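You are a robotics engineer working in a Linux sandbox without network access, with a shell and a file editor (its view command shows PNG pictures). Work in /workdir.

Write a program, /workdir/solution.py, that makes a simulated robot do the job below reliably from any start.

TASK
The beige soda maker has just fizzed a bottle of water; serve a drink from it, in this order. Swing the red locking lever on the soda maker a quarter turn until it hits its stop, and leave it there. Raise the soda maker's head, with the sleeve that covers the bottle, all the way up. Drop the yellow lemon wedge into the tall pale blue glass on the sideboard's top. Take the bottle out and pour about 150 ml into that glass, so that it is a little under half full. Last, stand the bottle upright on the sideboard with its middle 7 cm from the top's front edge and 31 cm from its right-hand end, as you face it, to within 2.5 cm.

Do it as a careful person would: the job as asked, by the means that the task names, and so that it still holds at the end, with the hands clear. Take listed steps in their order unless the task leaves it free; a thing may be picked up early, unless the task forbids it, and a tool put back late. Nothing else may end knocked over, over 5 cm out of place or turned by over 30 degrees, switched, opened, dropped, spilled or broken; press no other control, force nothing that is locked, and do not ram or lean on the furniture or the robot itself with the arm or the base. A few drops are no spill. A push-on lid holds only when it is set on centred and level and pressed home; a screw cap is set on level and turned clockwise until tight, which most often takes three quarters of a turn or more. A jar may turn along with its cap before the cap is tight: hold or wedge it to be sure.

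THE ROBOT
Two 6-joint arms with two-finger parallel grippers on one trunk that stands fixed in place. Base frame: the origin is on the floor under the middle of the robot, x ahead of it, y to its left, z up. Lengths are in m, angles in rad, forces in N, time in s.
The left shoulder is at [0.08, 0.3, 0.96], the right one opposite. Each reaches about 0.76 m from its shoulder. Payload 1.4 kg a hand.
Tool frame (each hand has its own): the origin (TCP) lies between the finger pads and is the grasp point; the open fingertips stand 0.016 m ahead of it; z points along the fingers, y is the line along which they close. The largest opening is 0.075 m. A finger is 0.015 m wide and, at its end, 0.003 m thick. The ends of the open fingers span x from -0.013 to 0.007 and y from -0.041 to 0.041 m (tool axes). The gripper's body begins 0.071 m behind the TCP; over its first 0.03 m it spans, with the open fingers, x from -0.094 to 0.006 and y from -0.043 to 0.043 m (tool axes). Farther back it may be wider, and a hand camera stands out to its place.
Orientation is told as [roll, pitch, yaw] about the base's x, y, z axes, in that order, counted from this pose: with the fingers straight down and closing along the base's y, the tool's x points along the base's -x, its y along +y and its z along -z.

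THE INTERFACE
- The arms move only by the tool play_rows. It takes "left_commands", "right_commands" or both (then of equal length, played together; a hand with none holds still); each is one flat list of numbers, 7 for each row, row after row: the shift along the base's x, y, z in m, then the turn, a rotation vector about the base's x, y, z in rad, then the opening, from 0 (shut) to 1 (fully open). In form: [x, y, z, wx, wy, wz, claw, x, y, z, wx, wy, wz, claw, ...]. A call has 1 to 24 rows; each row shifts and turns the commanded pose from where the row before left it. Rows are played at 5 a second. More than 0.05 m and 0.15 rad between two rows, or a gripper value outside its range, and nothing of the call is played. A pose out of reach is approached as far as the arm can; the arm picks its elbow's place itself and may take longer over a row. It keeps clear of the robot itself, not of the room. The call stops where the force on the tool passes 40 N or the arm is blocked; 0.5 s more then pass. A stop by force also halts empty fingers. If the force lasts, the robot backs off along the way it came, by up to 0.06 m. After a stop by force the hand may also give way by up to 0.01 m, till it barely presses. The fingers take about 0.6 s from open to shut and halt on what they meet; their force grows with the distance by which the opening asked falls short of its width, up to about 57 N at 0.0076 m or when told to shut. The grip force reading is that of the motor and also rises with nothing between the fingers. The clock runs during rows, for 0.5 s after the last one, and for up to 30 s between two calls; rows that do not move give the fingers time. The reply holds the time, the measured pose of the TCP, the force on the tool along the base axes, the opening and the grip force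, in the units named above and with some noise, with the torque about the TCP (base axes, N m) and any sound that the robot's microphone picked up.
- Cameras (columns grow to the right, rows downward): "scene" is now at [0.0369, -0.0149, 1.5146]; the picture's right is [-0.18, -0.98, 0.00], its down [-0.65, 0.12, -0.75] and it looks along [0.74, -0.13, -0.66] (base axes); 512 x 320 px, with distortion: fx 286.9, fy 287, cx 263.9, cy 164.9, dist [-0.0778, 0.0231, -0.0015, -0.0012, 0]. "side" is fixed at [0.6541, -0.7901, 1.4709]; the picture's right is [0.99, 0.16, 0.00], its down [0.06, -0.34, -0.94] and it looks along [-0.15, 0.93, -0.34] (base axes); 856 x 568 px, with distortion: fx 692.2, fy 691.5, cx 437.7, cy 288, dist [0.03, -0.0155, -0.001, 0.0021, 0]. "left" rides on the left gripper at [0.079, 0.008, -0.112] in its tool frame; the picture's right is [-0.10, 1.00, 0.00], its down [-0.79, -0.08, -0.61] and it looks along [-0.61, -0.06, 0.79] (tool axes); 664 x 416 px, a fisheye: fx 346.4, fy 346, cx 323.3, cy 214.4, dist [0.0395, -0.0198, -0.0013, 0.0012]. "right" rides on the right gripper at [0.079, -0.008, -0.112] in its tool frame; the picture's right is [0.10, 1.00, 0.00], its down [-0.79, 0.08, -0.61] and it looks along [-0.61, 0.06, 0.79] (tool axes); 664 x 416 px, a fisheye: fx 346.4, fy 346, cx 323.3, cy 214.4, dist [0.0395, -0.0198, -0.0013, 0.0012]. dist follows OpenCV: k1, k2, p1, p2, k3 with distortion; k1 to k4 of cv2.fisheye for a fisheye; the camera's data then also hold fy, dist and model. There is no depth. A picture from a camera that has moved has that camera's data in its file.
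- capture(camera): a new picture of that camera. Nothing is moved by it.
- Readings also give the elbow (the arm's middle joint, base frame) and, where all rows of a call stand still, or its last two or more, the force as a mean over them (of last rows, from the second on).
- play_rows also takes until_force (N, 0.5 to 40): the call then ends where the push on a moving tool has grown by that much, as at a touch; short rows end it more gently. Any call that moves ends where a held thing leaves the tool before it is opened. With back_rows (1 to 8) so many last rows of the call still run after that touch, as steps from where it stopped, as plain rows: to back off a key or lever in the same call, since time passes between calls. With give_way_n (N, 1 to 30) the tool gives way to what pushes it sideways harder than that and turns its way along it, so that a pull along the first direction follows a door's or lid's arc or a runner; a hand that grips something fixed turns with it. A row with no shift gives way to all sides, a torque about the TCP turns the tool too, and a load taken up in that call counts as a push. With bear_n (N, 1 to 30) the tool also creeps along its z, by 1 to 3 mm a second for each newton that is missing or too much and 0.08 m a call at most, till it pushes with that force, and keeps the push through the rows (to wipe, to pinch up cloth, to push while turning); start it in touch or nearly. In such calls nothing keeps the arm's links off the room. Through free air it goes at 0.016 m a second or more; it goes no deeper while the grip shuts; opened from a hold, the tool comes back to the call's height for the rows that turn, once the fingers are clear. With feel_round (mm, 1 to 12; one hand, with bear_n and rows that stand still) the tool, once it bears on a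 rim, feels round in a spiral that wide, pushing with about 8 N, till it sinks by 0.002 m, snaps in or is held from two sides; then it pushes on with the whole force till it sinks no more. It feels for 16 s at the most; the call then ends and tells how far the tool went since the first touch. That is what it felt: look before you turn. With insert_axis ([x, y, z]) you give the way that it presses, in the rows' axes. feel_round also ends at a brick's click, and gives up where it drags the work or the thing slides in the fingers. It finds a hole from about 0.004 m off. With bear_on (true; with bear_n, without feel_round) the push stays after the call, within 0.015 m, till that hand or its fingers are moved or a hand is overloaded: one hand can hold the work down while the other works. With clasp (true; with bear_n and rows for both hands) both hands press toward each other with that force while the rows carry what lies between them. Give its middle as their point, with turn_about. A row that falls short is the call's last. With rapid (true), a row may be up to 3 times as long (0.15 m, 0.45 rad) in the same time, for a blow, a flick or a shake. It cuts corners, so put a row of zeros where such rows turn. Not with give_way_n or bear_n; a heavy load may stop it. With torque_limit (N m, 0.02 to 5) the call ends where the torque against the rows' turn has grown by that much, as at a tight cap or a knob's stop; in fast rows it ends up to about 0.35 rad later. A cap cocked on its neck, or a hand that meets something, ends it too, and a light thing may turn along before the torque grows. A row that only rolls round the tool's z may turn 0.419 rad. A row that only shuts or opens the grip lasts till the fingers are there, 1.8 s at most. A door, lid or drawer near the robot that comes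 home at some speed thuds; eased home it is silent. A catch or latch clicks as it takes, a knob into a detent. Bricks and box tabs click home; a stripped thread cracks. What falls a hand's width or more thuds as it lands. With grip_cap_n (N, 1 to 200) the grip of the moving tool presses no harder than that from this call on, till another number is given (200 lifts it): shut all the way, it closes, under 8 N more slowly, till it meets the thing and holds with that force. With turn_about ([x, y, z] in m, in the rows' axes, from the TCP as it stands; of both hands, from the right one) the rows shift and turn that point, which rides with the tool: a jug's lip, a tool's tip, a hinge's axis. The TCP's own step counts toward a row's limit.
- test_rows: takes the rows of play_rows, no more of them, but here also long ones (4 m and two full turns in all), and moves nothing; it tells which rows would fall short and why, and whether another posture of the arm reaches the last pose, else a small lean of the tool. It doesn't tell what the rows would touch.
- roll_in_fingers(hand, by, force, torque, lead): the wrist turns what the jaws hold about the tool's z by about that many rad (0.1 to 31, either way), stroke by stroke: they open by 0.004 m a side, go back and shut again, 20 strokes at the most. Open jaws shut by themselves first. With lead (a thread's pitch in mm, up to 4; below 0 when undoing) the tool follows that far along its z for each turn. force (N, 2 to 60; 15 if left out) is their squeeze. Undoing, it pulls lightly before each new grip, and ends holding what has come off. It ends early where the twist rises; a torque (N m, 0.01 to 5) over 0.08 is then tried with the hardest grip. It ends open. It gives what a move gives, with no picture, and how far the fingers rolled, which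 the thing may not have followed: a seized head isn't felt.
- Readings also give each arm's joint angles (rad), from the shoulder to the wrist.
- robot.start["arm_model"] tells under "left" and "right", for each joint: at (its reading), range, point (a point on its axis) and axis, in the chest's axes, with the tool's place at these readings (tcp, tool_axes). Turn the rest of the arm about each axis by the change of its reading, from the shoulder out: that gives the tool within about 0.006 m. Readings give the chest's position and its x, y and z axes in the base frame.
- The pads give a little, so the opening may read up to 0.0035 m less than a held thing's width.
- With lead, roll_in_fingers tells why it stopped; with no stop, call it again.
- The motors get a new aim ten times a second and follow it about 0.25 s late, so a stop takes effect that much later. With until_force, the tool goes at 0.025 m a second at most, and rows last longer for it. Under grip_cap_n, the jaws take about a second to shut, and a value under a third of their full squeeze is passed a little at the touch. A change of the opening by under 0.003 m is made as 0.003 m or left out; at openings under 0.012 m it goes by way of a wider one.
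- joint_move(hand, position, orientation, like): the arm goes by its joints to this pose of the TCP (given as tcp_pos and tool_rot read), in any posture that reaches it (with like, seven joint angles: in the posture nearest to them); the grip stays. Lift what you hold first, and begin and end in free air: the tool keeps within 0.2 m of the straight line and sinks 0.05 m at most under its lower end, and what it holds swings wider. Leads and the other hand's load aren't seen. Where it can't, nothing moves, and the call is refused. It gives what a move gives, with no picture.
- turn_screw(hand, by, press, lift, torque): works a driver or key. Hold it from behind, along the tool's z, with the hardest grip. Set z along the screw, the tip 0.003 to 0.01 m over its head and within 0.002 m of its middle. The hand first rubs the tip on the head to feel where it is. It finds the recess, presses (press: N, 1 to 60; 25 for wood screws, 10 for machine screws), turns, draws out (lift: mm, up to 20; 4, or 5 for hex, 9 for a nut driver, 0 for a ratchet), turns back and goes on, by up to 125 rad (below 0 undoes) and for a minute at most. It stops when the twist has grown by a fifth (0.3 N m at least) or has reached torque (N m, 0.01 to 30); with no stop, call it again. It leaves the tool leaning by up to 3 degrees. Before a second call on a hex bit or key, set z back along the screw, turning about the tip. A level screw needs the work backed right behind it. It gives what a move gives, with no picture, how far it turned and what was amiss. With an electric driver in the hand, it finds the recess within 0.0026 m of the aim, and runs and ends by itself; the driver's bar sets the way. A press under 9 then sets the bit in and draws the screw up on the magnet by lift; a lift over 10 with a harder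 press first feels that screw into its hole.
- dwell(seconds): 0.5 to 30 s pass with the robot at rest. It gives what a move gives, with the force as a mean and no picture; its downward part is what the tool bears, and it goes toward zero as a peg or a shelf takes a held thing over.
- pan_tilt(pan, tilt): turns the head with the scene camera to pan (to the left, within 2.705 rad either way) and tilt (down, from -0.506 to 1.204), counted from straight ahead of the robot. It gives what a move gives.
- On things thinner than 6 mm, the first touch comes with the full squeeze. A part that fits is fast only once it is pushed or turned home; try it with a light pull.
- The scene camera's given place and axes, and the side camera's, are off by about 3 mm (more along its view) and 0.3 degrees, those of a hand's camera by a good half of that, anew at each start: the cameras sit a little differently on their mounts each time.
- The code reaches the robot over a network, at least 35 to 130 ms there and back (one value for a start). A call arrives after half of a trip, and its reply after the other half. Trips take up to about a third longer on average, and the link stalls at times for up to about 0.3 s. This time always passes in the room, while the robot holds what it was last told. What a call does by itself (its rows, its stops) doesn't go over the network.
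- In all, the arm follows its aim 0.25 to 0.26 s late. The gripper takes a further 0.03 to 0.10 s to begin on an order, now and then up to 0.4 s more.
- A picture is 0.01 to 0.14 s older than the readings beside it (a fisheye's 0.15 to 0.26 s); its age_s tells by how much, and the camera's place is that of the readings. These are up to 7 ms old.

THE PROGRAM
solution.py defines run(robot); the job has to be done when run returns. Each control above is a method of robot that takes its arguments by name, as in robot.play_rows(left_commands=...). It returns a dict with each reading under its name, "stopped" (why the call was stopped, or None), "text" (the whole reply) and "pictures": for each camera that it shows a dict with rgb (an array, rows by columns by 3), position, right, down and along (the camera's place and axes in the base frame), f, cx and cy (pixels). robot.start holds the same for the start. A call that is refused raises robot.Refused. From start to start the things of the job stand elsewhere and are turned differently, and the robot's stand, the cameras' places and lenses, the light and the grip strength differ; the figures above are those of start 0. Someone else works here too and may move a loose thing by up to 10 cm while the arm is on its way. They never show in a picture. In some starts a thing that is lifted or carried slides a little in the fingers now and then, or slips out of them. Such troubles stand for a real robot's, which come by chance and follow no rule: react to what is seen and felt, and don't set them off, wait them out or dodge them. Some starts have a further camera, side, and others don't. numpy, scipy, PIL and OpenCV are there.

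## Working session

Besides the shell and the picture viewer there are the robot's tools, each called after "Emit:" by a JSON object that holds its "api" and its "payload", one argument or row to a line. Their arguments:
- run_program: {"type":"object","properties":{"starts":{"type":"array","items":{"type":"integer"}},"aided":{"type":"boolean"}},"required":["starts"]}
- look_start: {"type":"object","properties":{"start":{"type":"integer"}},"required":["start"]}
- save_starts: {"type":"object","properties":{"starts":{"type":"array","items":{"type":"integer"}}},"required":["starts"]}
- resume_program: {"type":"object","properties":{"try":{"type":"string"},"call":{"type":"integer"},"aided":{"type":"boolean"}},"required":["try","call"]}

Start 0 reads:
time_s: 0.0
left_tcp_pos: [0.3964, 0.298, 0.8846]
left_tool_rot: [-0.007, 0.0, -0.007]
left_force: [0.2, -0.7, -0.1]
left_ft_torque: [0.0, 0.0, -0.03]
left_finger_gap: 0.0751
left_grasp_force: 0.1
left_joint angles: [0.003, 0.466, 0.0, 1.63, 1.045, 1.564, -0.003]
left_elbow: [0.1991, 0.2998, 1.1961]
right_tcp_pos: [0.396, -0.2996, 0.8842]
right_tool_rot: [-0.007, 0.003, 0.009]
right_force: [-0.2, -1.0, -0.3]
right_ft_torque: [0.0, -0.02, -0.02]
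right_finger_gap: 0.0751
right_grasp_force: 0.1
right_joint angles: [0.005, 0.468, 0.0, 1.63, 1.047, 1.578, -0.003]
right_elbow: [0.1989, -0.2989, 1.1959]
chest position: [-0.0001, 0.0, 0.96]
chest axes: [[1.0, 0.0, 0.0], [0.0, 1.0, 0.0], [0.0, 0.0, 1.0]]
head pan, tilt: [-0.178, 0.719]
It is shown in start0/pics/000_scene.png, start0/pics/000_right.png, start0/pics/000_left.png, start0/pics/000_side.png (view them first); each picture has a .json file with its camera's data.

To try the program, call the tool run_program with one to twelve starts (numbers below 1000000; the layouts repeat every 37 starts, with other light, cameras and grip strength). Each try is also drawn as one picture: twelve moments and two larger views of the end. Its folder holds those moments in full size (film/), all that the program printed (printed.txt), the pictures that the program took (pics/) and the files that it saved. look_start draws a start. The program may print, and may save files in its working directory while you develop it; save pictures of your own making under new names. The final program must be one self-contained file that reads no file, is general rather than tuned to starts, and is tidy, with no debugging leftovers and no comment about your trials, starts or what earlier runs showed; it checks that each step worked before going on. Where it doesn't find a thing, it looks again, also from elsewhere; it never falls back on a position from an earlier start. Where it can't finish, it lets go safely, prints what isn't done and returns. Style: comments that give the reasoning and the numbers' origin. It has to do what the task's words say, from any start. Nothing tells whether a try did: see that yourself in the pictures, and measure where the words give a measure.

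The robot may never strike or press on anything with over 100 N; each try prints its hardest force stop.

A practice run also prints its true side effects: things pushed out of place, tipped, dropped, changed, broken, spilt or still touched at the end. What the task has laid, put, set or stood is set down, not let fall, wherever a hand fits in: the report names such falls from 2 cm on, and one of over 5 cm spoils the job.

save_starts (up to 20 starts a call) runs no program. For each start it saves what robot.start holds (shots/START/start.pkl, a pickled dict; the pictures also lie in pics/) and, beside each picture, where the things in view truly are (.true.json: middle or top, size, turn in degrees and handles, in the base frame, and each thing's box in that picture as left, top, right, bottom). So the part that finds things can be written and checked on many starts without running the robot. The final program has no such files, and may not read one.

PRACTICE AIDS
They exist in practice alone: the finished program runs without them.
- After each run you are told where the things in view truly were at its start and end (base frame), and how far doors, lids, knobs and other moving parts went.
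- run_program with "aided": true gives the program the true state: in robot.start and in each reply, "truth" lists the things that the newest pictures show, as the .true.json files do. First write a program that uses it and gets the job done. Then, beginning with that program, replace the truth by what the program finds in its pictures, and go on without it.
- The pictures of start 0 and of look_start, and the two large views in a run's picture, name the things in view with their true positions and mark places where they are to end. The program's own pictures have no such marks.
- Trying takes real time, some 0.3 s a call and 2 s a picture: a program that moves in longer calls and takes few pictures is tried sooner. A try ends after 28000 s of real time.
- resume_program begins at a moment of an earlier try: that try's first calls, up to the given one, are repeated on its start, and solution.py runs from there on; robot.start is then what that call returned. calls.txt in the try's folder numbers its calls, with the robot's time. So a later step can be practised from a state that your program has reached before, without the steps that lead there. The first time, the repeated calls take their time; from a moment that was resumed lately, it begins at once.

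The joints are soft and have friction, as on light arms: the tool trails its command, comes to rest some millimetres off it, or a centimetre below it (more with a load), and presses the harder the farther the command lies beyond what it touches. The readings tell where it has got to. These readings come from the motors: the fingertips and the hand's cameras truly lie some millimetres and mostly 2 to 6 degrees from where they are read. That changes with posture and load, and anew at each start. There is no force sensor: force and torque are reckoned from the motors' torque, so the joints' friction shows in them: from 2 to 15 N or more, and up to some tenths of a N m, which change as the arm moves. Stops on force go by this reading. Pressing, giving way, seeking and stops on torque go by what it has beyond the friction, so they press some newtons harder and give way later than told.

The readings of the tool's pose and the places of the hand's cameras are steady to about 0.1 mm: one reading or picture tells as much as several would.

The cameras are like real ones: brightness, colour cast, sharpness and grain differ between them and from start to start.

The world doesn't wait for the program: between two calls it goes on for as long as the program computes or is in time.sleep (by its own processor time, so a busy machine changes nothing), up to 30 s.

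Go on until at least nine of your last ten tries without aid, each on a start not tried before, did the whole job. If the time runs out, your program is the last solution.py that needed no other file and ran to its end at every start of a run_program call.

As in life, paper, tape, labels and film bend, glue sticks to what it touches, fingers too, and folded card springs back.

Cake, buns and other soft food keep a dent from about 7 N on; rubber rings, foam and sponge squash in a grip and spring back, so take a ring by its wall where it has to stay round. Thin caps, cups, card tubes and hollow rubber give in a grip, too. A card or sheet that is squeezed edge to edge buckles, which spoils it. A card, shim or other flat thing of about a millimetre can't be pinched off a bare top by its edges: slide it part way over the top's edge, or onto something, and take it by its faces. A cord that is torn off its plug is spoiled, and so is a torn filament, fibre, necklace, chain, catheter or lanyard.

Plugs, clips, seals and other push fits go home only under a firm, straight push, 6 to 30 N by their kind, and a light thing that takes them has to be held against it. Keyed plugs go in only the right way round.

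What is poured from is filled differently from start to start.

```bash
cd /workdir; ls -laR . | head -50; cat start0/pics/*.json; nproc; free -g; python3 -c "import cv2, scipy, numpy; print(cv2.__version__, scipy.__version__, numpy.__version__)"; pip list 2>/dev/null
```

```text
.:
total 16
drwxr-xr-x  4 agent agent 4096 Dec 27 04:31 .
drwxr-xr-x 22 root  root  4096 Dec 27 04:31 ..
drwxr-xr-x  2 agent agent 4096 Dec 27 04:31 pics
drwxr-xr-x  3 agent agent 4096 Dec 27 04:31 start0

./pics:
total 8
drwxr-xr-x 2 agent agent 4096 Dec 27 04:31 .
drwxr-xr-x 4 agent agent 4096 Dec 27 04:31 ..

./start0:
total 12
drwxr-xr-x 3 agent agent 4096 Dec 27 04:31 .
drwxr-xr-x 4 agent agent 4096 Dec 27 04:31 ..
drwxr-xr-x 2 agent agent 4096 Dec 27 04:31 pics

./start0/pics:
total 1628
drwxr-xr-x 2 agent agent   4096 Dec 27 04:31 .
drwxr-xr-x 3 agent agent   4096 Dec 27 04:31 ..
-rw-r--r-- 1 agent agent    275 Jan  1  1970 000_left.json
-rw-r--r-- 1 agent agent 353183 Jan  1  1970 000_left.png
-rw-r--r-- 1 agent agent    276 Jan  1  1970 000_right.json
-rw-r--r-- 1 agent agent 331107 Jan  1  1970 000_right.png
-rw-r--r-- 1 agent agent    279 Jan  1  1970 000_scene.json
-rw-r--r-- 1 agent agent 267449 Jan  1  1970 000_scene.png
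-rw-r--r-- 1 agent agent    274 Jan  1  1970 000_side.json
-rw-r--r-- 1 agent agent 681681 Jan  1  1970 000_side.png
{"position": [0.3174, 0.306, 0.9978], "right": [0.1046, 0.9945, -0.0054], "down": [0.7861, -0.0793, 0.613], "along": [0.6092, -0.0683, -0.7901], "f": 346.4, "cx": 323.3, "cy": 214.4, "fy": 346.0, "dist": [0.0395, -0.0198, -0.0013, 0.0012], "model": "fisheye", "age_s": 0.219}{"position": [0.3171, -0.3071, 0.9966], "right": [-0.1062, 0.9943, -0.0053], "down": [0.7877, 0.0874, 0.6098], "along": [0.6069, 0.0605, -0.7925], "f": 346.4, "cx": 323.3, "cy": 214.4, "fy": 346.0, "dist": [0.0395, -0.0198, -0.0013, 0.0012], "model": "fisheye", "age_s": 0.22}{"position": [0.0369, -0.0149, 1.5146], "right": [-0.1773, -0.9842, 0.0], "down": [-0.6477, 0.1167, -0.7529], "along": [0.741, -0.1335, -0.6582], "f": 286.9, "cx": 263.9, "cy": 164.9, "fy": 287.0, "dist": [-0.0778, 0.0231, -0.0015, -0.0012, 0], "model": "radial", "age_s": 0.106}{"position": [0.6541, -0.7901, 1.4709], "right": [0.9869, 0.1614, 0.0], "down": [0.0556, -0.3399, -0.9388], "along": [-0.1515, 0.9265, -0.3444], "f": 692.2, "cx": 437.7, "cy": 288.0, "fy": 691.5, "dist": [0.03, -0.0155, -0.001, 0.0021, 0], "model": "radial", "age_s": 0.095}2
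               total        used        free      shared  buff/cache   available
Mem:               3           0           3           0           0           3
Swap:              0           0           0
4.12.0 1.16.1 2.3.5
```

View /workdir/start0/pics/000_scene.png

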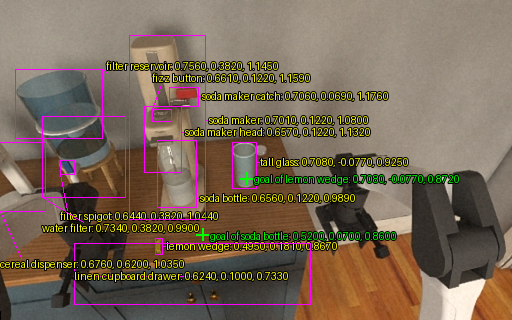

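View /workdir/start0/pics/000_right.png

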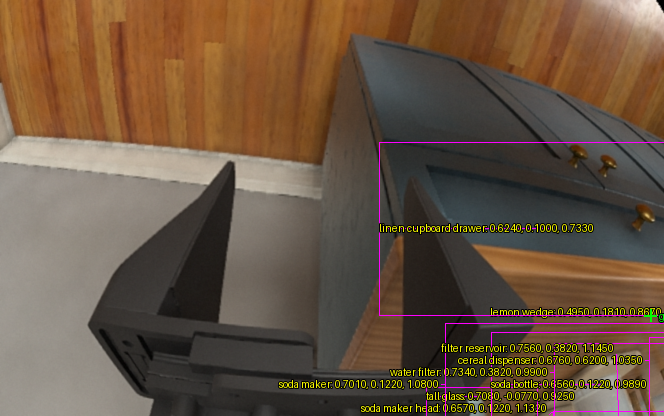

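View /workdir/start0/pics/000_left.png

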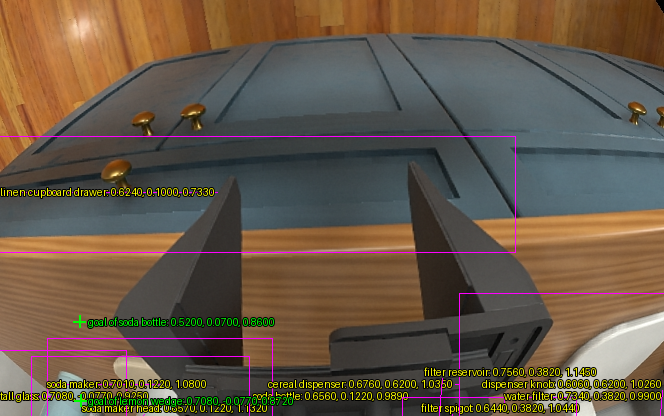

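View /workdir/start0/pics/000_side.png

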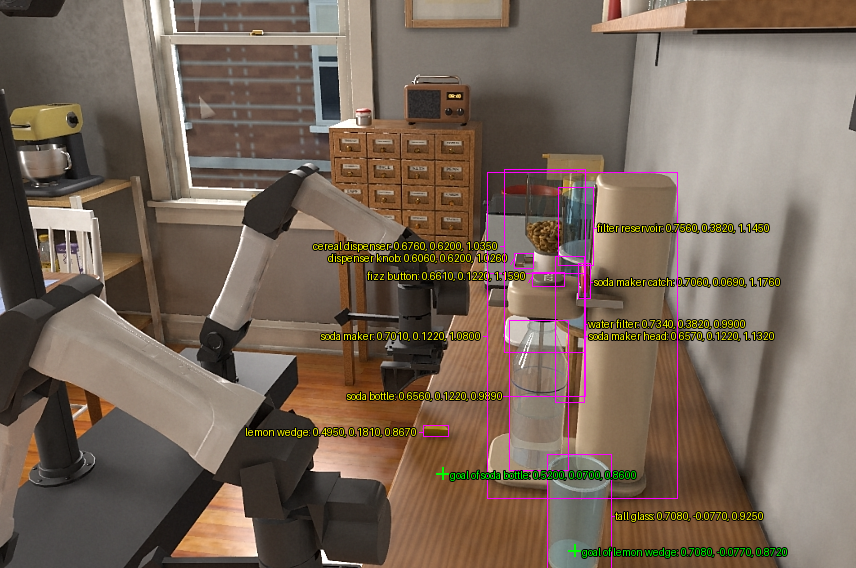

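Emit:
{"api": "save_starts", "payload": {
  "starts": [0,1,2,3,4,5,6,7,8,9,10,11,12,13,14,15,16,17,18,19]
}}

```text
shots/0: start.pkl, pics/000_scene.true.json, pics/000_right.true.json, pics/000_left.true.json, pics/000_side.true.json
shots/1: start.pkl, pics/000_scene.true.json, pics/000_right.true.json, pics/000_left.true.json, pics/000_side.true.json
shots/2: start.pkl, pics/000_scene.true.json, pics/000_right.true.json, pics/000_left.true.json, pics/000_side.true.json
shots/3: start.pkl, pics/000_scene.true.json, pics/000_right.true.json, pics/000_left.true.json, pics/000_side.true.json
shots/4: start.pkl, pics/000_scene.true.json, pics/000_right.true.json, pics/000_left.true.json, pics/000_side.true.json
shots/5: start.pkl, pics/000_scene.true.json, pics/000_right.true.json, pics/000_left.true.json, pics/000_side.true.json
shots/6: start.pkl, pics/000_scene.true.json, pics/000_right.true.json, pics/000_left.true.json, pics/000_side.true.json
shots/7: start.pkl, pics/000_scene.true.json, pics/000_right.true.json, pics/000_left.true.json, pics/000_side.true.json
shots/8: start.pkl, pics/000_scene.true.json, pics/000_right.true.json, pics/000_left.true.json, pics/000_side.true.json
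shots/9: start.pkl, pics/000_scene.true.json, pics/000_right.true.json, pics/000_left.true.json, pics/000_side.true.json
shots/10: start.pkl, pics/000_scene.true.json, pics/000_right.true.json, pics/000_left.true.json, pics/000_side.true.json
shots/11: start.pkl, pics/000_scene.true.json, pics/000_right.true.json, pics/000_left.true.json, pics/000_side.true.json
shots/12: start.pkl, pics/000_scene.true.json, pics/000_right.true.json, pics/000_left.true.json, pics/000_side.true.json
shots/13: start.pkl, pics/000_scene.true.json, pics/000_right.true.json, pics/000_left.true.json, pics/000_side.true.json
shots/14: start.pkl, pics/000_scene.true.json, pics/000_right.true.json, pics/000_left.true.json, pics/000_side.true.json
shots/15: start.pkl, pics/000_scene.true.json, pics/000_right.true.json, pics/000_left.true.json, pics/000_side.true.json
shots/16: start.pkl, pics/000_scene.true.json, pics/000_right.true.json, pics/000_left.true.json, pics/000_side.true.json
shots/17: start.pkl, pics/000_scene.true.json, pics/000_right.true.json, pics/000_left.true.json, pics/000_side.true.json
shots/18: start.pkl, pics/000_scene.true.json, pics/000_right.true.json, pics/000_left.true.json, pics/000_side.true.json
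shots/19: start.pkl, pics/000_scene.true.json, pics/000_right.true.json, pics/000_left.true.json, pics/000_side.true.json
```

```bash
cd /workdir; ls shots/0 shots/0/pics; cat shots/0/pics/000_scene.true.json; echo; python3 -c "
import pickle
s=pickle.load(open('shots/0/start.pkl','rb'))
for k,v in s.items():
    if k=='pictures':
        for c,p in v.items(): print(c,{a:(b.shape if a=='rgb' else b) for a,b in p.items()})
    else: print(k,repr(v))
"
```

```text
shots/0:
pics
start.pkl

shots/0/pics:
000_left.json
000_left.png
000_left.true.json
000_right.json
000_right.png
000_right.true.json
000_scene.json
000_scene.png
000_scene.true.json
000_side.json
000_side.png
000_side.true.json
{"time_s": 0.0, "things": [{"name": "soda maker catch", "centre": [0.706, 0.069, 1.176], "handles": [[0.706, 0.064, 1.187]], "moves": "turns", "axis": [0.0, 0.0, 1.0], "pivot": [0.706, 0.064, 1.16], "now": 0.0, "shut_open": [0.0, 90.0], "box": [169, 87, 198, 106]}, {"name": "soda maker head", "centre": [0.657, 0.122, 1.132], "handles": [[0.592, 0.122, 1.128]], "moves": "slides", "axis": [0.0, 0.0, -1.0], "now": 0.135, "shut_open": [0.0, 0.138], "box": [144, 106, 181, 172]}, {"name": "lemon wedge", "centre": [0.495, 0.181, 0.867], "size": [0.044, 0.014, 0.014], "yaw": 3.0, "tilt": 0, "foot_top_z": [0.86, 0.874], "box": [155, 238, 162, 254]}, {"name": "tall glass", "centre": [0.708, -0.077, 0.925], "size": [0.072, 0.07, 0.13], "yaw": 60.0, "tilt": 0, "foot_top_z": [0.86, 0.99], "box": [232, 142, 256, 188]}, {"name": "soda bottle", "centre": [0.656, 0.122, 0.989], "size": [0.08, 0.08, 0.23], "yaw": 180.0, "tilt": 0, "foot_top_z": [0.874, 1.104], "box": [157, 140, 196, 207]}, {"name": "sideboard", "top": [0.511, 0.76, 0.86], "size": [0.1, 1.96], "yaw": -180.0}, {"name": "filter spigot", "centre":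 [0.644, 0.382, 1.044], "handles": [[0.644, 0.382, 1.055]], "moves": "turns", "axis": [0.0, -1.0, 0.0], "pivot": [0.644, 0.382, 1.024], "now": 0.0, "shut_open": [0.0, 60.0], "box": [60, 160, 74, 174]}, {"name": "linen cupboard drawer", "centre": [0.624, 0.1, 0.733], "handles": [[0.444, 0.1, 0.756]], "moves": "slides", "axis": [-1.0, 0.0, 0.0], "now": 0.0, "shut_open": [0.0, 0.304], "box": [74, 243, 310, 304]}, {"name": "water filter", "centre": [0.734, 0.382, 0.99], "size": [0.156, 0.201, 0.26], "yaw": -90.0, "tilt": 0, "foot_top_z": [0.86, 1.12], "box": [42, 116, 125, 197]}, {"name": "dispenser knob", "centre": [0.606, 0.62, 1.026], "handles": [[0.602, 0.62, 1.026]], "moves": "turns", "axis": [1.0, 0.0, 0.0], "pivot": [0.626, 0.62, 1.026], "now": 0.0, "shut_open": [0.0, 360.0]}, {"name": "fizz button", "centre": [0.661, 0.122, 1.159], "moves": "slides", "axis": [0.0, 0.0, -1.0], "now": -0.0, "shut_open": [0.0, 0.003], "box": [152, 109, 171, 121]}, {"name": "soda maker", "centre": [0.701, 0.122, 1.08], "size": [0.131, 0.23, 0.44], "yaw": -90.0, "tilt": 0, "foot_top_z": [0.86, 1.3], "box": [129, 35, 205, 219]}, {"name": "cereal dispenser", "centre": [0.676, 0.62, 1.035], "size": [0.17, 0.2, 0.35], "yaw": -90.0, "tilt": 0, "foot_top_z": [0.86, 1.21], "box": [-3, 142, 45, 211]}, {"name": "filter reservoir", "centre": [0.756, 0.382, 1.145], "size": [0.16, 0.16, 0.15], "yaw": -90.0, "tilt": 0, "foot_top_z": [1.07, 1.22], "box": [15, 69, 102, 138]}]}
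stopped None
text 'time_s: 0.0\nleft_tcp_pos: [0.3964, 0.298, 0.8846]\nleft_tool_rot: [-0.007, 0.0, -0.007]\nleft_force: [0.2, -0.7, -0.1]\nleft_ft_torque: [0.0, 0.0, -0.03]\nleft_finger_gap: 0.0751\nleft_grasp_force: 0.1\nleft_joint angles: [0.003, 0.466, 0.0, 1.63, 1.045, 1.564, -0.003]\nleft_elbow: [0.1991, 0.2998, 1.1961]\nright_tcp_pos: [0.396, -0.2996, 0.8842]\nright_tool_rot: [-0.007, 0.003, 0.009]\nright_force: [-0.2, -1.0, -0.3]\nright_ft_torque: [0.0, -0.02, -0.02]\nright_finger_gap: 0.0751\nright_grasp_force: 0.1\nright_joint angles: [0.005, 0.468, 0.0, 1.63, 1.047, 1.578, -0.003]\nright_elbow: [0.1989, -0.2989, 1.1959]\nchest position: [-0.0001, 0.0, 0.96]\nchest axes: [[1.0, 0.0, 0.0], [0.0, 1.0, 0.0], [0.0, 0.0, 1.0]]\nhead pan, tilt: [-0.178, 0.719]'
time_s 0.0
left_tcp_pos [0.3964, 0.298, 0.8846]
left_tool_rot [-0.007, 0.0, -0.007]
left_force [0.2, -0.7, -0.1]
left_ft_torque [0.0, 0.0, -0.03]
left_finger_gap 0.0751
left_grasp_force 0.1
left_joint angles [0.003, 0.466, 0.0, 1.63, 1.045, 1.564, -0.003]
left_elbow [0.1991, 0.2998, 1.1961]
right_tcp_pos [0.396, -0.2996, 0.8842]
right_tool_rot [-0.007, 0.003, 0.009]
right_force [-0.2, -1.0, -0.3]
right_ft_torque [0.0, -0.02, -0.02]
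right_finger_gap 0.0751
right_grasp_force 0.1
right_joint angles [0.005, 0.468, 0.0, 1.63, 1.047, 1.578, -0.003]
right_elbow [0.1989, -0.2989, 1.1959]
chest position [-0.0001, 0.0, 0.96]
chest axes [[1.0, 0.0, 0.0], [0.0, 1.0, 0.0], [0.0, 0.0, 1.0]]
head pan, tilt [-0.178, 0.719]
scene {'position': array([ 0.0369, -0.0149,  1.5146]), 'right': array([-0.1773, -0.9842,  0.    ]), 'down': array([-0.6477,  0.1167, -0.7529]), 'along': array([ 0.741 , -0.1335, -0.6582]), 'f': 286.9, 'cx': 263.9, 'cy': 164.9, 'fy': 287.0, 'dist': array([-0.0778,  0.0231, -0.0015, -0.0012,  0.    ]), 'model': 'radial', 'age_s': 0.106, 'rgb': (320, 512, 3)}
right {'position': array([ 0.3171, -0.3071,  0.9966]), 'right': array([-0.1062,  0.9943, -0.0053]), 'down': array([0.7877, 0.0874, 0.6098]), 'along': array([ 0.6069,  0.0605, -0.7925]), 'f': 346.4, 'cx': 323.3, 'cy': 214.4, 'fy': 346.0, 'dist': array([ 0.0395, -0.0198, -0.0013,  0.0012]), 'model': 'fisheye', 'age_s': 0.22, 'rgb': (416, 664, 3)}
left {'position': array([0.3174, 0.306 , 0.9978]), 'right': array([ 0.1046,  0.9945, -0.0054]), 'down': array([ 0.7861, -0.0793,  0.613 ]), 'along': array([ 0.6092, -0.0683, -0.7901]), 'f': 346.4, 'cx': 323.3, 'cy': 214.4, 'fy': 346.0, 'dist': array([ 0.0395, -0.0198, -0.0013,  0.0012]), 'model': 'fisheye', 'age_s': 0.219, 'rgb': (416, 664, 3)}
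side {'position': array([ 0.6541, -0.7901,  1.4709]), 'right': array([0.9869, 0.1614, 0.    ]), 'down': array([ 0.0556, -0.3399, -0.9388]), 'along': array([-0.1515,  0.9265, -0.3444]), 'f': 692.2, 'cx': 437.7, 'cy': 288.0, 'fy': 691.5, 'dist': array([ 0.03  , -0.0155, -0.001 ,  0.0021,  0.    ]), 'model': 'radial', 'age_s': 0.095, 'rgb': (568, 856, 3)}
arm_model {'left': {'at': [0.00314, 0.466, 0.0, 1.63031, 1.0458, 1.56416, -0.00384], 'range': [[-2.58309, 3.01942], [-1.53589, 2.05949], [0.0, 0.0], [0.03491, 3.05433], [-1.53589, 1.53589], [0.03491, 3.10669], [-2.05949, 2.05949]], 'point': [[0.06, 0.3, -0.0409], [0.08, 0.2999, 0.0], [0.08, 0.2999, 0.0], [0.1986, 0.2995, 0.2359], [0.4406, 0.2988, 0.1649], [0.4801, 0.2987, 0.0908], [0.4406, 0.2986, 0.0556]], 'axis': [[0.0, 0.0, -1.0], [0.0032, 1.0, 0.0], [0.0, 0.0, 0.0], [0.0032, 1.0, 0.0], [0.0032, 1.0, 0.0], [1.0, -0.0032, -0.0005], [0.0005, 0.0067, 1.0]], 'slides': [False, False, False, False, False, False, False], 'tcp': [0.3965, 0.298, -0.0754], 'tool_axes': [[-1.0, 0.007, 0.0005], [0.007, 1.0, -0.0067], [-0.0005, -0.0067, -1.0]]}, 'right': {'at': [0.00489, 0.46757, 0.0, 1.63031, 1.04702, 1.57725, -0.00384], 'range': [[-2.58309, 3.01942], [-1.53589, 2.05949], [0.0, 0.0], [0.03491, 3.05433], [-1.53589, 1.53589], [0.03491, 3.10669], [-2.05949, 2.05949]], 'point': [[0.06, -0.3, -0.0409], [0.08, -0.2999, 0.0], [0.08, -0.2999, 0.0], [0.199, -0.2993, 0.2357], [0.4409, -0.2981, 0.1643], [0.4802, -0.298, 0.0901], [0.4405, -0.2984, 0.055]], 'axis': [[0.0, 0.0, 1.0], [-0.0048, 1.0, 0.0], [0.0, 0.0, 0.0], [-0.0048, 1.0, 0.0], [-0.0048, 1.0, 0.0], [-1.0, -0.0048, 0.0034], [-0.0034, -0.0064, -1.0]], 'slides': [False, False, False, False, False, False, False], 'tcp': [0.3961, -0.2996, -0.0759], 'tool_axes': [[-1.0, -0.0087, 0.0034],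 [-0.0087, 0.9999, -0.0064], [-0.0034, -0.0064, -1.0]]}}
```

Emit:
{"api": "save_starts", "payload": {
  "starts": [20,21,22,23,24,25,26,27,28,29,30,31,32,33,34,35,36,37,38,39]
}}

```text
shots/20: start.pkl, pics/000_scene.true.json, pics/000_right.true.json, pics/000_left.true.json, pics/000_side.true.json
shots/21: start.pkl, pics/000_scene.true.json, pics/000_right.true.json, pics/000_left.true.json, pics/000_side.true.json
shots/22: start.pkl, pics/000_scene.true.json, pics/000_right.true.json, pics/000_left.true.json, pics/000_side.true.json
shots/23: start.pkl, pics/000_scene.true.json, pics/000_right.true.json, pics/000_left.true.json, pics/000_side.true.json
shots/24: start.pkl, pics/000_scene.true.json, pics/000_right.true.json, pics/000_left.true.json, pics/000_side.true.json
shots/25: start.pkl, pics/000_scene.true.json, pics/000_right.true.json, pics/000_left.true.json, pics/000_side.true.json
shots/26: start.pkl, pics/000_scene.true.json, pics/000_right.true.json, pics/000_left.true.json, pics/000_side.true.json
shots/27: start.pkl, pics/000_scene.true.json, pics/000_right.true.json, pics/000_left.true.json, pics/000_side.true.json
shots/28: start.pkl, pics/000_scene.true.json, pics/000_right.true.json, pics/000_left.true.json, pics/000_side.true.json
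shots/29: start.pkl, pics/000_scene.true.json, pics/000_right.true.json, pics/000_left.true.json, pics/000_side.true.json
shots/30: start.pkl, pics/000_scene.true.json, pics/000_right.true.json, pics/000_left.true.json, pics/000_side.true.json
shots/31: start.pkl, pics/000_scene.true.json, pics/000_right.true.json, pics/000_left.true.json, pics/000_side.true.json
shots/32: start.pkl, pics/000_scene.true.json, pics/000_right.true.json, pics/000_left.true.json, pics/000_side.true.json
shots/33: start.pkl, pics/000_scene.true.json, pics/000_right.true.json, pics/000_left.true.json, pics/000_side.true.json
shots/34: start.pkl, pics/000_scene.true.json, pics/000_right.true.json, pics/000_left.true.json, pics/000_side.true.json
shots/35: start.pkl, pics/000_scene.true.json, pics/000_right.true.json, pics/000_left.true.json, pics/000_side.true.json
shots/36: start.pkl, pics/000_scene.true.json, pics/000_right.true.json, pics/000_left.true.json, pics/000_side.true.json
shots/37: start.pkl, pics/000_scene.true.json, pics/000_right.true.json, pics/000_left.true.json, pics/000_side.true.json
shots/38: start.pkl, pics/000_scene.true.json, pics/000_right.true.json, pics/000_left.true.json, pics/000_side.true.json
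shots/39: start.pkl, pics/000_scene.true.json, pics/000_right.true.json, pics/000_left.true.json, pics/000_side.true.json
```

```bash
cd /workdir; cat > tab.py <<'E'
import json,pickle,glob,os
for i in range(40):
    s=pickle.load(open(f'shots/{i}/start.pkl','rb'))
    T={}
    for f in glob.glob(f'shots/{i}/pics/*.true.json'):
        for t in json.load(open(f))['things']: T[t['name']]=t
    g=lambda n,k: T.get(n,{}).get(k)
    print(i,list(s['pictures'])[3:],'SM',g('soda maker','centre'),g('soda maker','yaw'),g('soda maker','size'),'B',g('soda bottle','centre'),g('soda bottle','size'),'G',g('tall glass','centre'),g('tall glass','size'),'L',g('lemon wedge','centre'),g('lemon wedge','yaw'),g('lemon wedge','size'),'C',g('soda maker catch','pivot'),g('soda maker catch','axis'),'SB',g('sideboard','top'),g('sideboard','size'),g('sideboard','yaw'))
E
python3 tab.py
```

```text
0 ['side'] SM [0.701, 0.122, 1.08] -90.0 [0.131, 0.23, 0.44] B [0.656, 0.122, 0.989] [0.08, 0.08, 0.23] G [0.708, -0.077, 0.925] [0.072, 0.07, 0.13] L [0.495, 0.181, 0.867] 3.0 [0.044, 0.014, 0.014] C [0.706, 0.064, 1.16] [0.0, 0.0, 1.0] SB [0.511, 0.76, 0.86] [0.1, 1.96] -180.0
1 ['side'] SM [0.67, -0.006, 1.08] -135.0 [0.131, 0.23, 0.44] B [0.638, 0.026, 0.989] [0.08, 0.08, 0.23] G [0.452, 0.057, 0.925] [0.072, 0.07, 0.13] L [0.645, 0.27, 0.867] 21.0 [0.044, 0.014, 0.014] C [0.633, -0.05, 1.16] [0.0, 0.0, 1.0] SB [0.969, 0.671, 0.86] [0.1, 1.96] 135.0
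2 ['side'] SM [0.701, 0.14, 1.08] -90.0 [0.131, 0.23, 0.44] B [0.656, 0.14, 0.989] [0.08, 0.08, 0.23] G [0.543, -0.053, 0.925] [0.072, 0.07, 0.13] L [0.528, 0.373, 0.867] -158.0 [0.044, 0.014, 0.014] C [0.706, 0.082, 1.16] [0.0, 0.0, 1.0] SB None None None
3 ['side'] SM [0.701, 0.136, 1.08] -90.0 [0.131, 0.23, 0.44] B [0.656, 0.136, 0.989] [0.08, 0.08, 0.23] G [0.531, -0.095, 0.925] [0.072, 0.07, 0.13] L [0.507, 0.403, 0.867] 25.0 [0.044, 0.014, 0.014] C [0.706, 0.078, 1.16] [0.0, 0.0, 1.0] SB None None None
4 ['side'] SM None None None B [0.656, 0.023, 0.989] [0.08, 0.08, 0.23] G [0.592, -0.106, 0.925] [0.072, 0.07, 0.13] L [0.477, 0.165, 0.867] -9.0 [0.044, 0.014, 0.014] C [0.706, -0.035, 1.16] [0.0, 0.0, 1.0] SB [0.511, 0.76, 0.86] [0.1, 1.96] -180.0
5 ['side'] SM None None None B [0.656, 0.059, 0.989] [0.08, 0.08, 0.23] G [0.546, -0.105, 0.925] [0.072, 0.07, 0.13] L [0.529, 0.091, 0.867] 88.0 [0.044, 0.014, 0.014] C [0.706, 0.001, 1.16] [0.0, 0.0, 1.0] SB None None None
6 ['side'] SM None None None B [0.656, 0.081, 0.989] [0.08, 0.08, 0.23] G [0.68, -0.101, 0.925] [0.072, 0.07, 0.13] L [0.468, 0.251, 0.867] 60.0 [0.044, 0.014, 0.014] C [0.706, 0.023, 1.16] [0.0, 0.0, 1.0] SB [0.511, 0.86, 0.86] [0.1, 1.96] -180.0
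7 ['side'] SM [0.671, -0.038, 1.08] -135.0 [0.131, 0.23, 0.44] B [0.639, -0.006, 0.989] [0.08, 0.08, 0.23] G [0.51, -0.185, 0.925] [0.072, 0.07, 0.13] L [0.611, 0.171, 0.867] -180.0 [0.044, 0.014, 0.014] C [0.634, -0.082, 1.16] [0.0, 0.0, 1.0] SB [0.969, 0.53, 0.86] [0.1, 1.96] 135.0
8 ['side'] SM [0.702, -0.038, 1.08] -135.0 [0.131, 0.23, 0.44] B [0.671, -0.006, 0.989] [0.08, 0.08, 0.23] G [0.623, -0.159, 0.925] [0.072, 0.07, 0.13] L [0.704, 0.148, 0.867] 135.0 [0.044, 0.014, 0.014] C [0.665, -0.083, 1.16] [0.0, 0.0, 1.0] SB [0.969, 0.671, 0.86] [0.1, 1.96] 135.0
9 ['side'] SM [0.701, 0.139, 1.08] -90.0 [0.131, 0.23, 0.44] B [0.656, 0.139, 0.989] [0.08, 0.08, 0.23] G [0.621, -0.039, 0.925] [0.072, 0.07, 0.13] L [0.49, 0.38, 0.867] 96.0 [0.044, 0.014, 0.014] C [0.706, 0.081, 1.16] [0.0, 0.0, 1.0] SB [0.511, 0.76, 0.86] [0.1, 1.96] -180.0
10 ['side'] SM None None None B [0.723, -0.199, 0.989] [0.08, 0.08, 0.23] G [0.411, -0.268, 0.925] [0.072, 0.07, 0.13] L [0.718, 0.074, 0.867] 126.0 [0.044, 0.014, 0.014] C [0.717, -0.276, 1.16] [0.0, 0.0, 1.0] SB [1.04, 0.459, 0.86] [0.1, 1.96] 135.0
11 ['side'] SM None None None B [0.692, 0.12, 0.989] [0.08, 0.08, 0.23] G [0.648, -0.136, 0.925] [0.072, 0.07, 0.13] L [0.481, 0.21, 0.867] -44.0 [0.044, 0.014, 0.014] C [0.742, 0.062, 1.16] [0.0, 0.0, 1.0] SB [0.511, 0.81, 0.86] [0.1, 1.96] -180.0
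12 ['side'] SM None None None B [0.691, -0.025, 0.989] [0.08, 0.08, 0.23] G [0.595, -0.182, 0.925] [0.072, 0.07, 0.13] L [0.678, 0.201, 0.867] 106.0 [0.044, 0.014, 0.014] C [0.685, -0.101, 1.16] [0.0, 0.0, 1.0] SB [1.04, 0.53, 0.86] [0.1, 1.96] 135.0
13 ['side'] SM None None None B [0.706, 0.169, 0.989] [0.08, 0.08, 0.23] G [0.536, -0.038, 0.925] [0.072, 0.07, 0.13] L [0.532, 0.344, 0.867] -108.0 [0.044, 0.014, 0.014] C [0.756, 0.111, 1.16] [0.0, 0.0, 1.0] SB [0.561, 0.76, 0.86] [0.1, 1.96] -180.0
14 ['side'] SM None None None B [0.706, -0.065, 0.989] [0.08, 0.08, 0.23] G [0.669, -0.195, 0.925] [0.072, 0.07, 0.13] L [0.577, -0.02, 0.867] 3.0 [0.044, 0.014, 0.014] C [0.756, -0.123, 1.16] [0.0, 0.0, 1.0] SB [0.561, 0.71, 0.86] [0.1, 1.96] -180.0
15 ['side'] SM None None None B [0.656, 0.088, 0.989] [0.08, 0.08, 0.23] G [0.663, -0.117, 0.925] [0.072, 0.07, 0.13] L [0.536, 0.189, 0.867] 22.0 [0.044, 0.014, 0.014] C [0.706, 0.03, 1.16] [0.0, 0.0, 1.0] SB None None None
16 ['side'] SM None None None B [0.656, 0.03, 0.989] [0.08, 0.08, 0.23] G [0.632, -0.168, 0.925] [0.072, 0.07, 0.13] L [0.533, 0.221, 0.867] -48.0 [0.044, 0.014, 0.014] C [0.706, -0.028, 1.16] [0.0, 0.0, 1.0] SB None None None
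17 ['side'] SM None None None B [0.656, -0.018, 0.989] [0.08, 0.08, 0.23] G [0.674, -0.216, 0.925] [0.072, 0.07, 0.13] L [0.524, 0.161, 0.867] 155.0 [0.044, 0.014, 0.014] C [0.706, -0.076, 1.16] [0.0, 0.0, 1.0] SB [0.511, 0.71, 0.86] [0.1, 1.96] -180.0
18 ['side'] SM [0.701, 0.15, 1.08] -90.0 [0.131, 0.23, 0.44] B [0.656, 0.15, 0.989] [0.08, 0.08, 0.23] G [0.499, -0.118, 0.925] [0.072, 0.07, 0.13] L [0.506, 0.151, 0.867] -176.0 [0.044, 0.014, 0.014] C [0.706, 0.092, 1.16] [0.0, 0.0, 1.0] SB None None None
19 ['side'] SM [0.701, 0.119, 1.08] -90.0 [0.131, 0.23, 0.44] B [0.656, 0.119, 0.989] [0.08, 0.08, 0.23] G [0.58, -0.09, 0.925] [0.072, 0.07, 0.13] L [0.561, 0.235, 0.867] 89.0 [0.044, 0.014, 0.014] C [0.706, 0.061, 1.16] [0.0, 0.0, 1.0] SB None None None
20 ['side'] SM [0.622, -0.524, 1.08] -135.0 [0.131, 0.23, 0.44] B [0.59, -0.491, 0.989] [0.08, 0.08, 0.23] G [0.463, -0.578, 0.925] [0.072, 0.07, 0.13] L [0.624, -0.337, 0.867] 135.0 [0.044, 0.014, 0.014] C [0.585, -0.568, 1.16] [0.0, 0.0, 1.0] SB [0.899, 0.176, 0.86] [0.1, 1.96] 135.0
21 ['side'] SM [0.7, -0.036, 1.08] -135.0 [0.131, 0.23, 0.44] B [0.669, -0.004, 0.989] [0.08, 0.08, 0.23] G [0.436, 0.014, 0.925] [0.072, 0.07, 0.13] L [0.702, 0.151, 0.867] 135.0 [0.044, 0.014, 0.014] C [0.663, -0.081, 1.16] [0.0, 0.0, 1.0] SB [0.969, 0.671, 0.86] [0.1, 1.96] 135.0
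22 ['side'] SM None None None B [0.656, 0.009, 0.989] [0.08, 0.08, 0.23] G [0.51, -0.092, 0.925] [0.072, 0.07, 0.13] L [0.56, 0.261, 0.867] 8.0 [0.044, 0.014, 0.014] C [0.706, -0.049, 1.16] [0.0, 0.0, 1.0] SB [0.511, 0.76, 0.86] [0.1, 1.96] -180.0
23 ['side'] SM None None None B [0.656, 0.027, 0.989] [0.08, 0.08, 0.23] G [0.622, -0.183, 0.925] [0.072, 0.07, 0.13] L [0.568, 0.121, 0.867] -161.0 [0.044, 0.014, 0.014] C [0.706, -0.031, 1.16] [0.0, 0.0, 1.0] SB [0.511, 0.76, 0.86] [0.1, 1.96] -180.0
24 ['side'] SM [0.661, 0.003, 1.08] -135.0 [0.131, 0.23, 0.44] B [0.629, 0.035, 0.989] [0.08, 0.08, 0.23] G [0.491, 0.003, 0.925] [0.072, 0.07, 0.13] L [0.549, 0.2, 0.867] 72.0 [0.044, 0.014, 0.014] C [0.624, -0.041, 1.16] [0.0, 0.0, 1.0] SB [0.969, 0.671, 0.86] [0.1, 1.96] 135.0
25 ['side'] SM [0.692, -0.169, 1.08] -135.0 [0.131, 0.23, 0.44] B [0.66, -0.137, 0.989] [0.08, 0.08, 0.23] G [0.359, -0.231, 0.925] [0.072, 0.07, 0.13] L [0.635, 0.124, 0.867] -160.0 [0.044, 0.014, 0.014] C [0.655, -0.213, 1.16] [0.0, 0.0, 1.0] SB [0.969, 0.53, 0.86] [0.1, 1.96] 135.0
26 ['side'] SM [0.701, 0.147, 1.08] -90.0 [0.131, 0.23, 0.44] B [0.656, 0.147, 0.989] [0.08, 0.08, 0.23] G [0.723, -0.079, 0.925] [0.072, 0.07, 0.13] L [0.539, 0.343, 0.867] -99.0 [0.044, 0.014, 0.014] C [0.706, 0.089, 1.16] [0.0, 0.0, 1.0] SB None None None
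27 ['side'] SM None None None B [0.707, 0.17, 0.989] [0.08, 0.08, 0.23] G [0.552, -0.04, 0.925] [0.072, 0.07, 0.13] L [0.517, 0.205, 0.867] 89.0 [0.044, 0.014, 0.014] C [0.757, 0.112, 1.16] [0.0, 0.0, 1.0] SB [0.511, 0.86, 0.86] [0.1, 1.96] -180.0
28 ['side'] SM [0.701, 0.1, 1.08] -90.0 [0.131, 0.23, 0.44] B [0.656, 0.1, 0.989] [0.08, 0.08, 0.23] G [0.631, -0.101, 0.925] [0.072, 0.07, 0.13] L [0.563, 0.143, 0.867] 94.0 [0.044, 0.014, 0.014] C [0.706, 0.042, 1.16] [0.0, 0.0, 1.0] SB None None None
29 ['side'] SM None None None B [0.656, 0.085, 0.989] [0.08, 0.08, 0.23] G [0.576, -0.115, 0.925] [0.072, 0.07, 0.13] L [0.512, 0.323, 0.867] -36.0 [0.044, 0.014, 0.014] C [0.706, 0.027, 1.16] [0.0, 0.0, 1.0] SB None None None
30 ['side'] SM None None None B [0.656, -0.009, 0.989] [0.08, 0.08, 0.23] G [0.508, -0.194, 0.925] [0.072, 0.07, 0.13] L [0.503, 0.196, 0.867] 60.0 [0.044, 0.014, 0.014] C [0.706, -0.067, 1.16] [0.0, 0.0, 1.0] SB [0.511, 0.76, 0.86] [0.1, 1.96] -180.0
31 ['side'] SM [0.701, 0.108, 1.08] -90.0 [0.131, 0.23, 0.44] B [0.656, 0.108, 0.989] [0.08, 0.08, 0.23] G [0.478, -0.081, 0.925] [0.072, 0.07, 0.13] L [0.5, 0.146, 0.867] -166.0 [0.044, 0.014, 0.014] C [0.706, 0.05, 1.16] [0.0, 0.0, 1.0] SB [0.511, 0.71, 0.86] [0.1, 1.96] -180.0
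32 ['side'] SM None None None B [0.656, 0.061, 0.989] [0.08, 0.08, 0.23] G [0.578, -0.266, 0.925] [0.072, 0.07, 0.13] L [0.512, 0.126, 0.867] -153.0 [0.044, 0.014, 0.014] C [0.706, 0.003, 1.16] [0.0, 0.0, 1.0] SB [0.511, 0.66, 0.86] [0.1, 1.96] -180.0
33 ['side'] SM None None None B [0.673, -0.008, 0.989] [0.08, 0.08, 0.23] G [0.463, -0.097, 0.925] [0.072, 0.07, 0.13] L [0.706, 0.146, 0.867] 135.0 [0.044, 0.014, 0.014] C [0.667, -0.085, 1.16] [0.0, 0.0, 1.0] SB [0.969, 0.671, 0.86] [0.1, 1.96] 135.0
34 ['side'] SM [0.692, -0.028, 1.08] -135.0 [0.131, 0.23, 0.44] B [0.66, 0.004, 0.989] [0.08, 0.08, 0.23] G [0.441, -0.049, 0.925] [0.072, 0.07, 0.13] L [0.694, 0.159, 0.867] 135.0 [0.044, 0.014, 0.014] C [0.655, -0.072, 1.16] [0.0, 0.0, 1.0] SB [0.969, 0.671, 0.86] [0.1, 1.96] 135.0
35 ['side'] SM None None None B [0.677, -0.012, 0.989] [0.08, 0.08, 0.23] G [0.433, -0.054, 0.925] [0.072, 0.07, 0.13] L [0.585, 0.179, 0.867] -83.0 [0.044, 0.014, 0.014] C [0.671, -0.088, 1.16] [0.0, 0.0, 1.0] SB [1.04, 0.6, 0.86] [0.1, 1.96] 135.0
36 ['side'] SM [0.701, 0.171, 1.08] -90.0 [0.131, 0.23, 0.44] B [0.656, 0.171, 0.989] [0.08, 0.08, 0.23] G [0.492, -0.046, 0.925] [0.072, 0.07, 0.13] L [0.541, 0.371, 0.867] 121.0 [0.044, 0.014, 0.014] C [0.706, 0.113, 1.16] [0.0, 0.0, 1.0] SB [0.511, 0.81, 0.86] [0.1, 1.96] -180.0
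37 ['side'] SM [0.701, 0.122, 1.08] -90.0 [0.131, 0.23, 0.44] B [0.656, 0.122, 0.989] [0.08, 0.08, 0.23] G [0.708, -0.077, 0.925] [0.072, 0.07, 0.13] L [0.495, 0.181, 0.867] 3.0 [0.044, 0.014, 0.014] C [0.706, 0.064, 1.16] [0.0, 0.0, 1.0] SB [0.511, 0.76, 0.86] [0.1, 1.96] -180.0
38 ['side'] SM [0.67, -0.006, 1.08] -135.0 [0.131, 0.23, 0.44] B [0.638, 0.026, 0.989] [0.08, 0.08, 0.23] G [0.452, 0.057, 0.925] [0.072, 0.07, 0.13] L [0.645, 0.27, 0.867] 21.0 [0.044, 0.014, 0.014] C [0.633, -0.05, 1.16] [0.0, 0.0, 1.0] SB [0.969, 0.671, 0.86] [0.1, 1.96] 135.0
39 ['side'] SM [0.701, 0.14, 1.08] -90.0 [0.131, 0.23, 0.44] B [0.656, 0.14, 0.989] [0.08, 0.08, 0.23] G [0.543, -0.053, 0.925] [0.072, 0.07, 0.13] L [0.528, 0.373, 0.867] -158.0 [0.044, 0.014, 0.014] C [0.706, 0.082, 1.16] [0.0, 0.0, 1.0] SB None None None
```

```bash
cd /workdir; cat > mont.py <<'E'
import sys,cv2,numpy as np
def mont(files,cols,out,scale=1.0,labels=None):
    ims=[cv2.imread(f) if isinstance(f,str) else f for f in files]
    ims=[cv2.resize(i,None,fx=scale,fy=scale,interpolation=cv2.INTER_AREA if scale<1 else cv2.INTER_CUBIC) for i in ims]
    h=max(i.shape[0] for i in ims);w=max(i.shape[1] for i in ims)
    rows=(len(ims)+cols-1)//cols
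    M=np.zeros((rows*h,cols*w,3),np.uint8)
    for k,i in enumerate(ims):
        y,x=k//cols*h,k%cols*w
        M[y:y+i.shape[0],x:x+i.shape[1]]=i
        if labels: cv2.putText(M,str(labels[k]),(x+4,y+18),0,0.6,(0,255,0),2)
    cv2.imwrite(out,M)
E
mkdir -p v; python3 -c "
from mont import *
import pickle
for a in (0,12,24):
    ims=[pickle.load(open(f'shots/{i}/start.pkl','rb'))['pictures']['scene']['rgb'][:,:,::-1].copy() for i in range(a,a+12)]
    mont(ims,3,f'v/sc{a}.png',1.0,list(range(a,a+12)))
"
```

```text
(no output)
```

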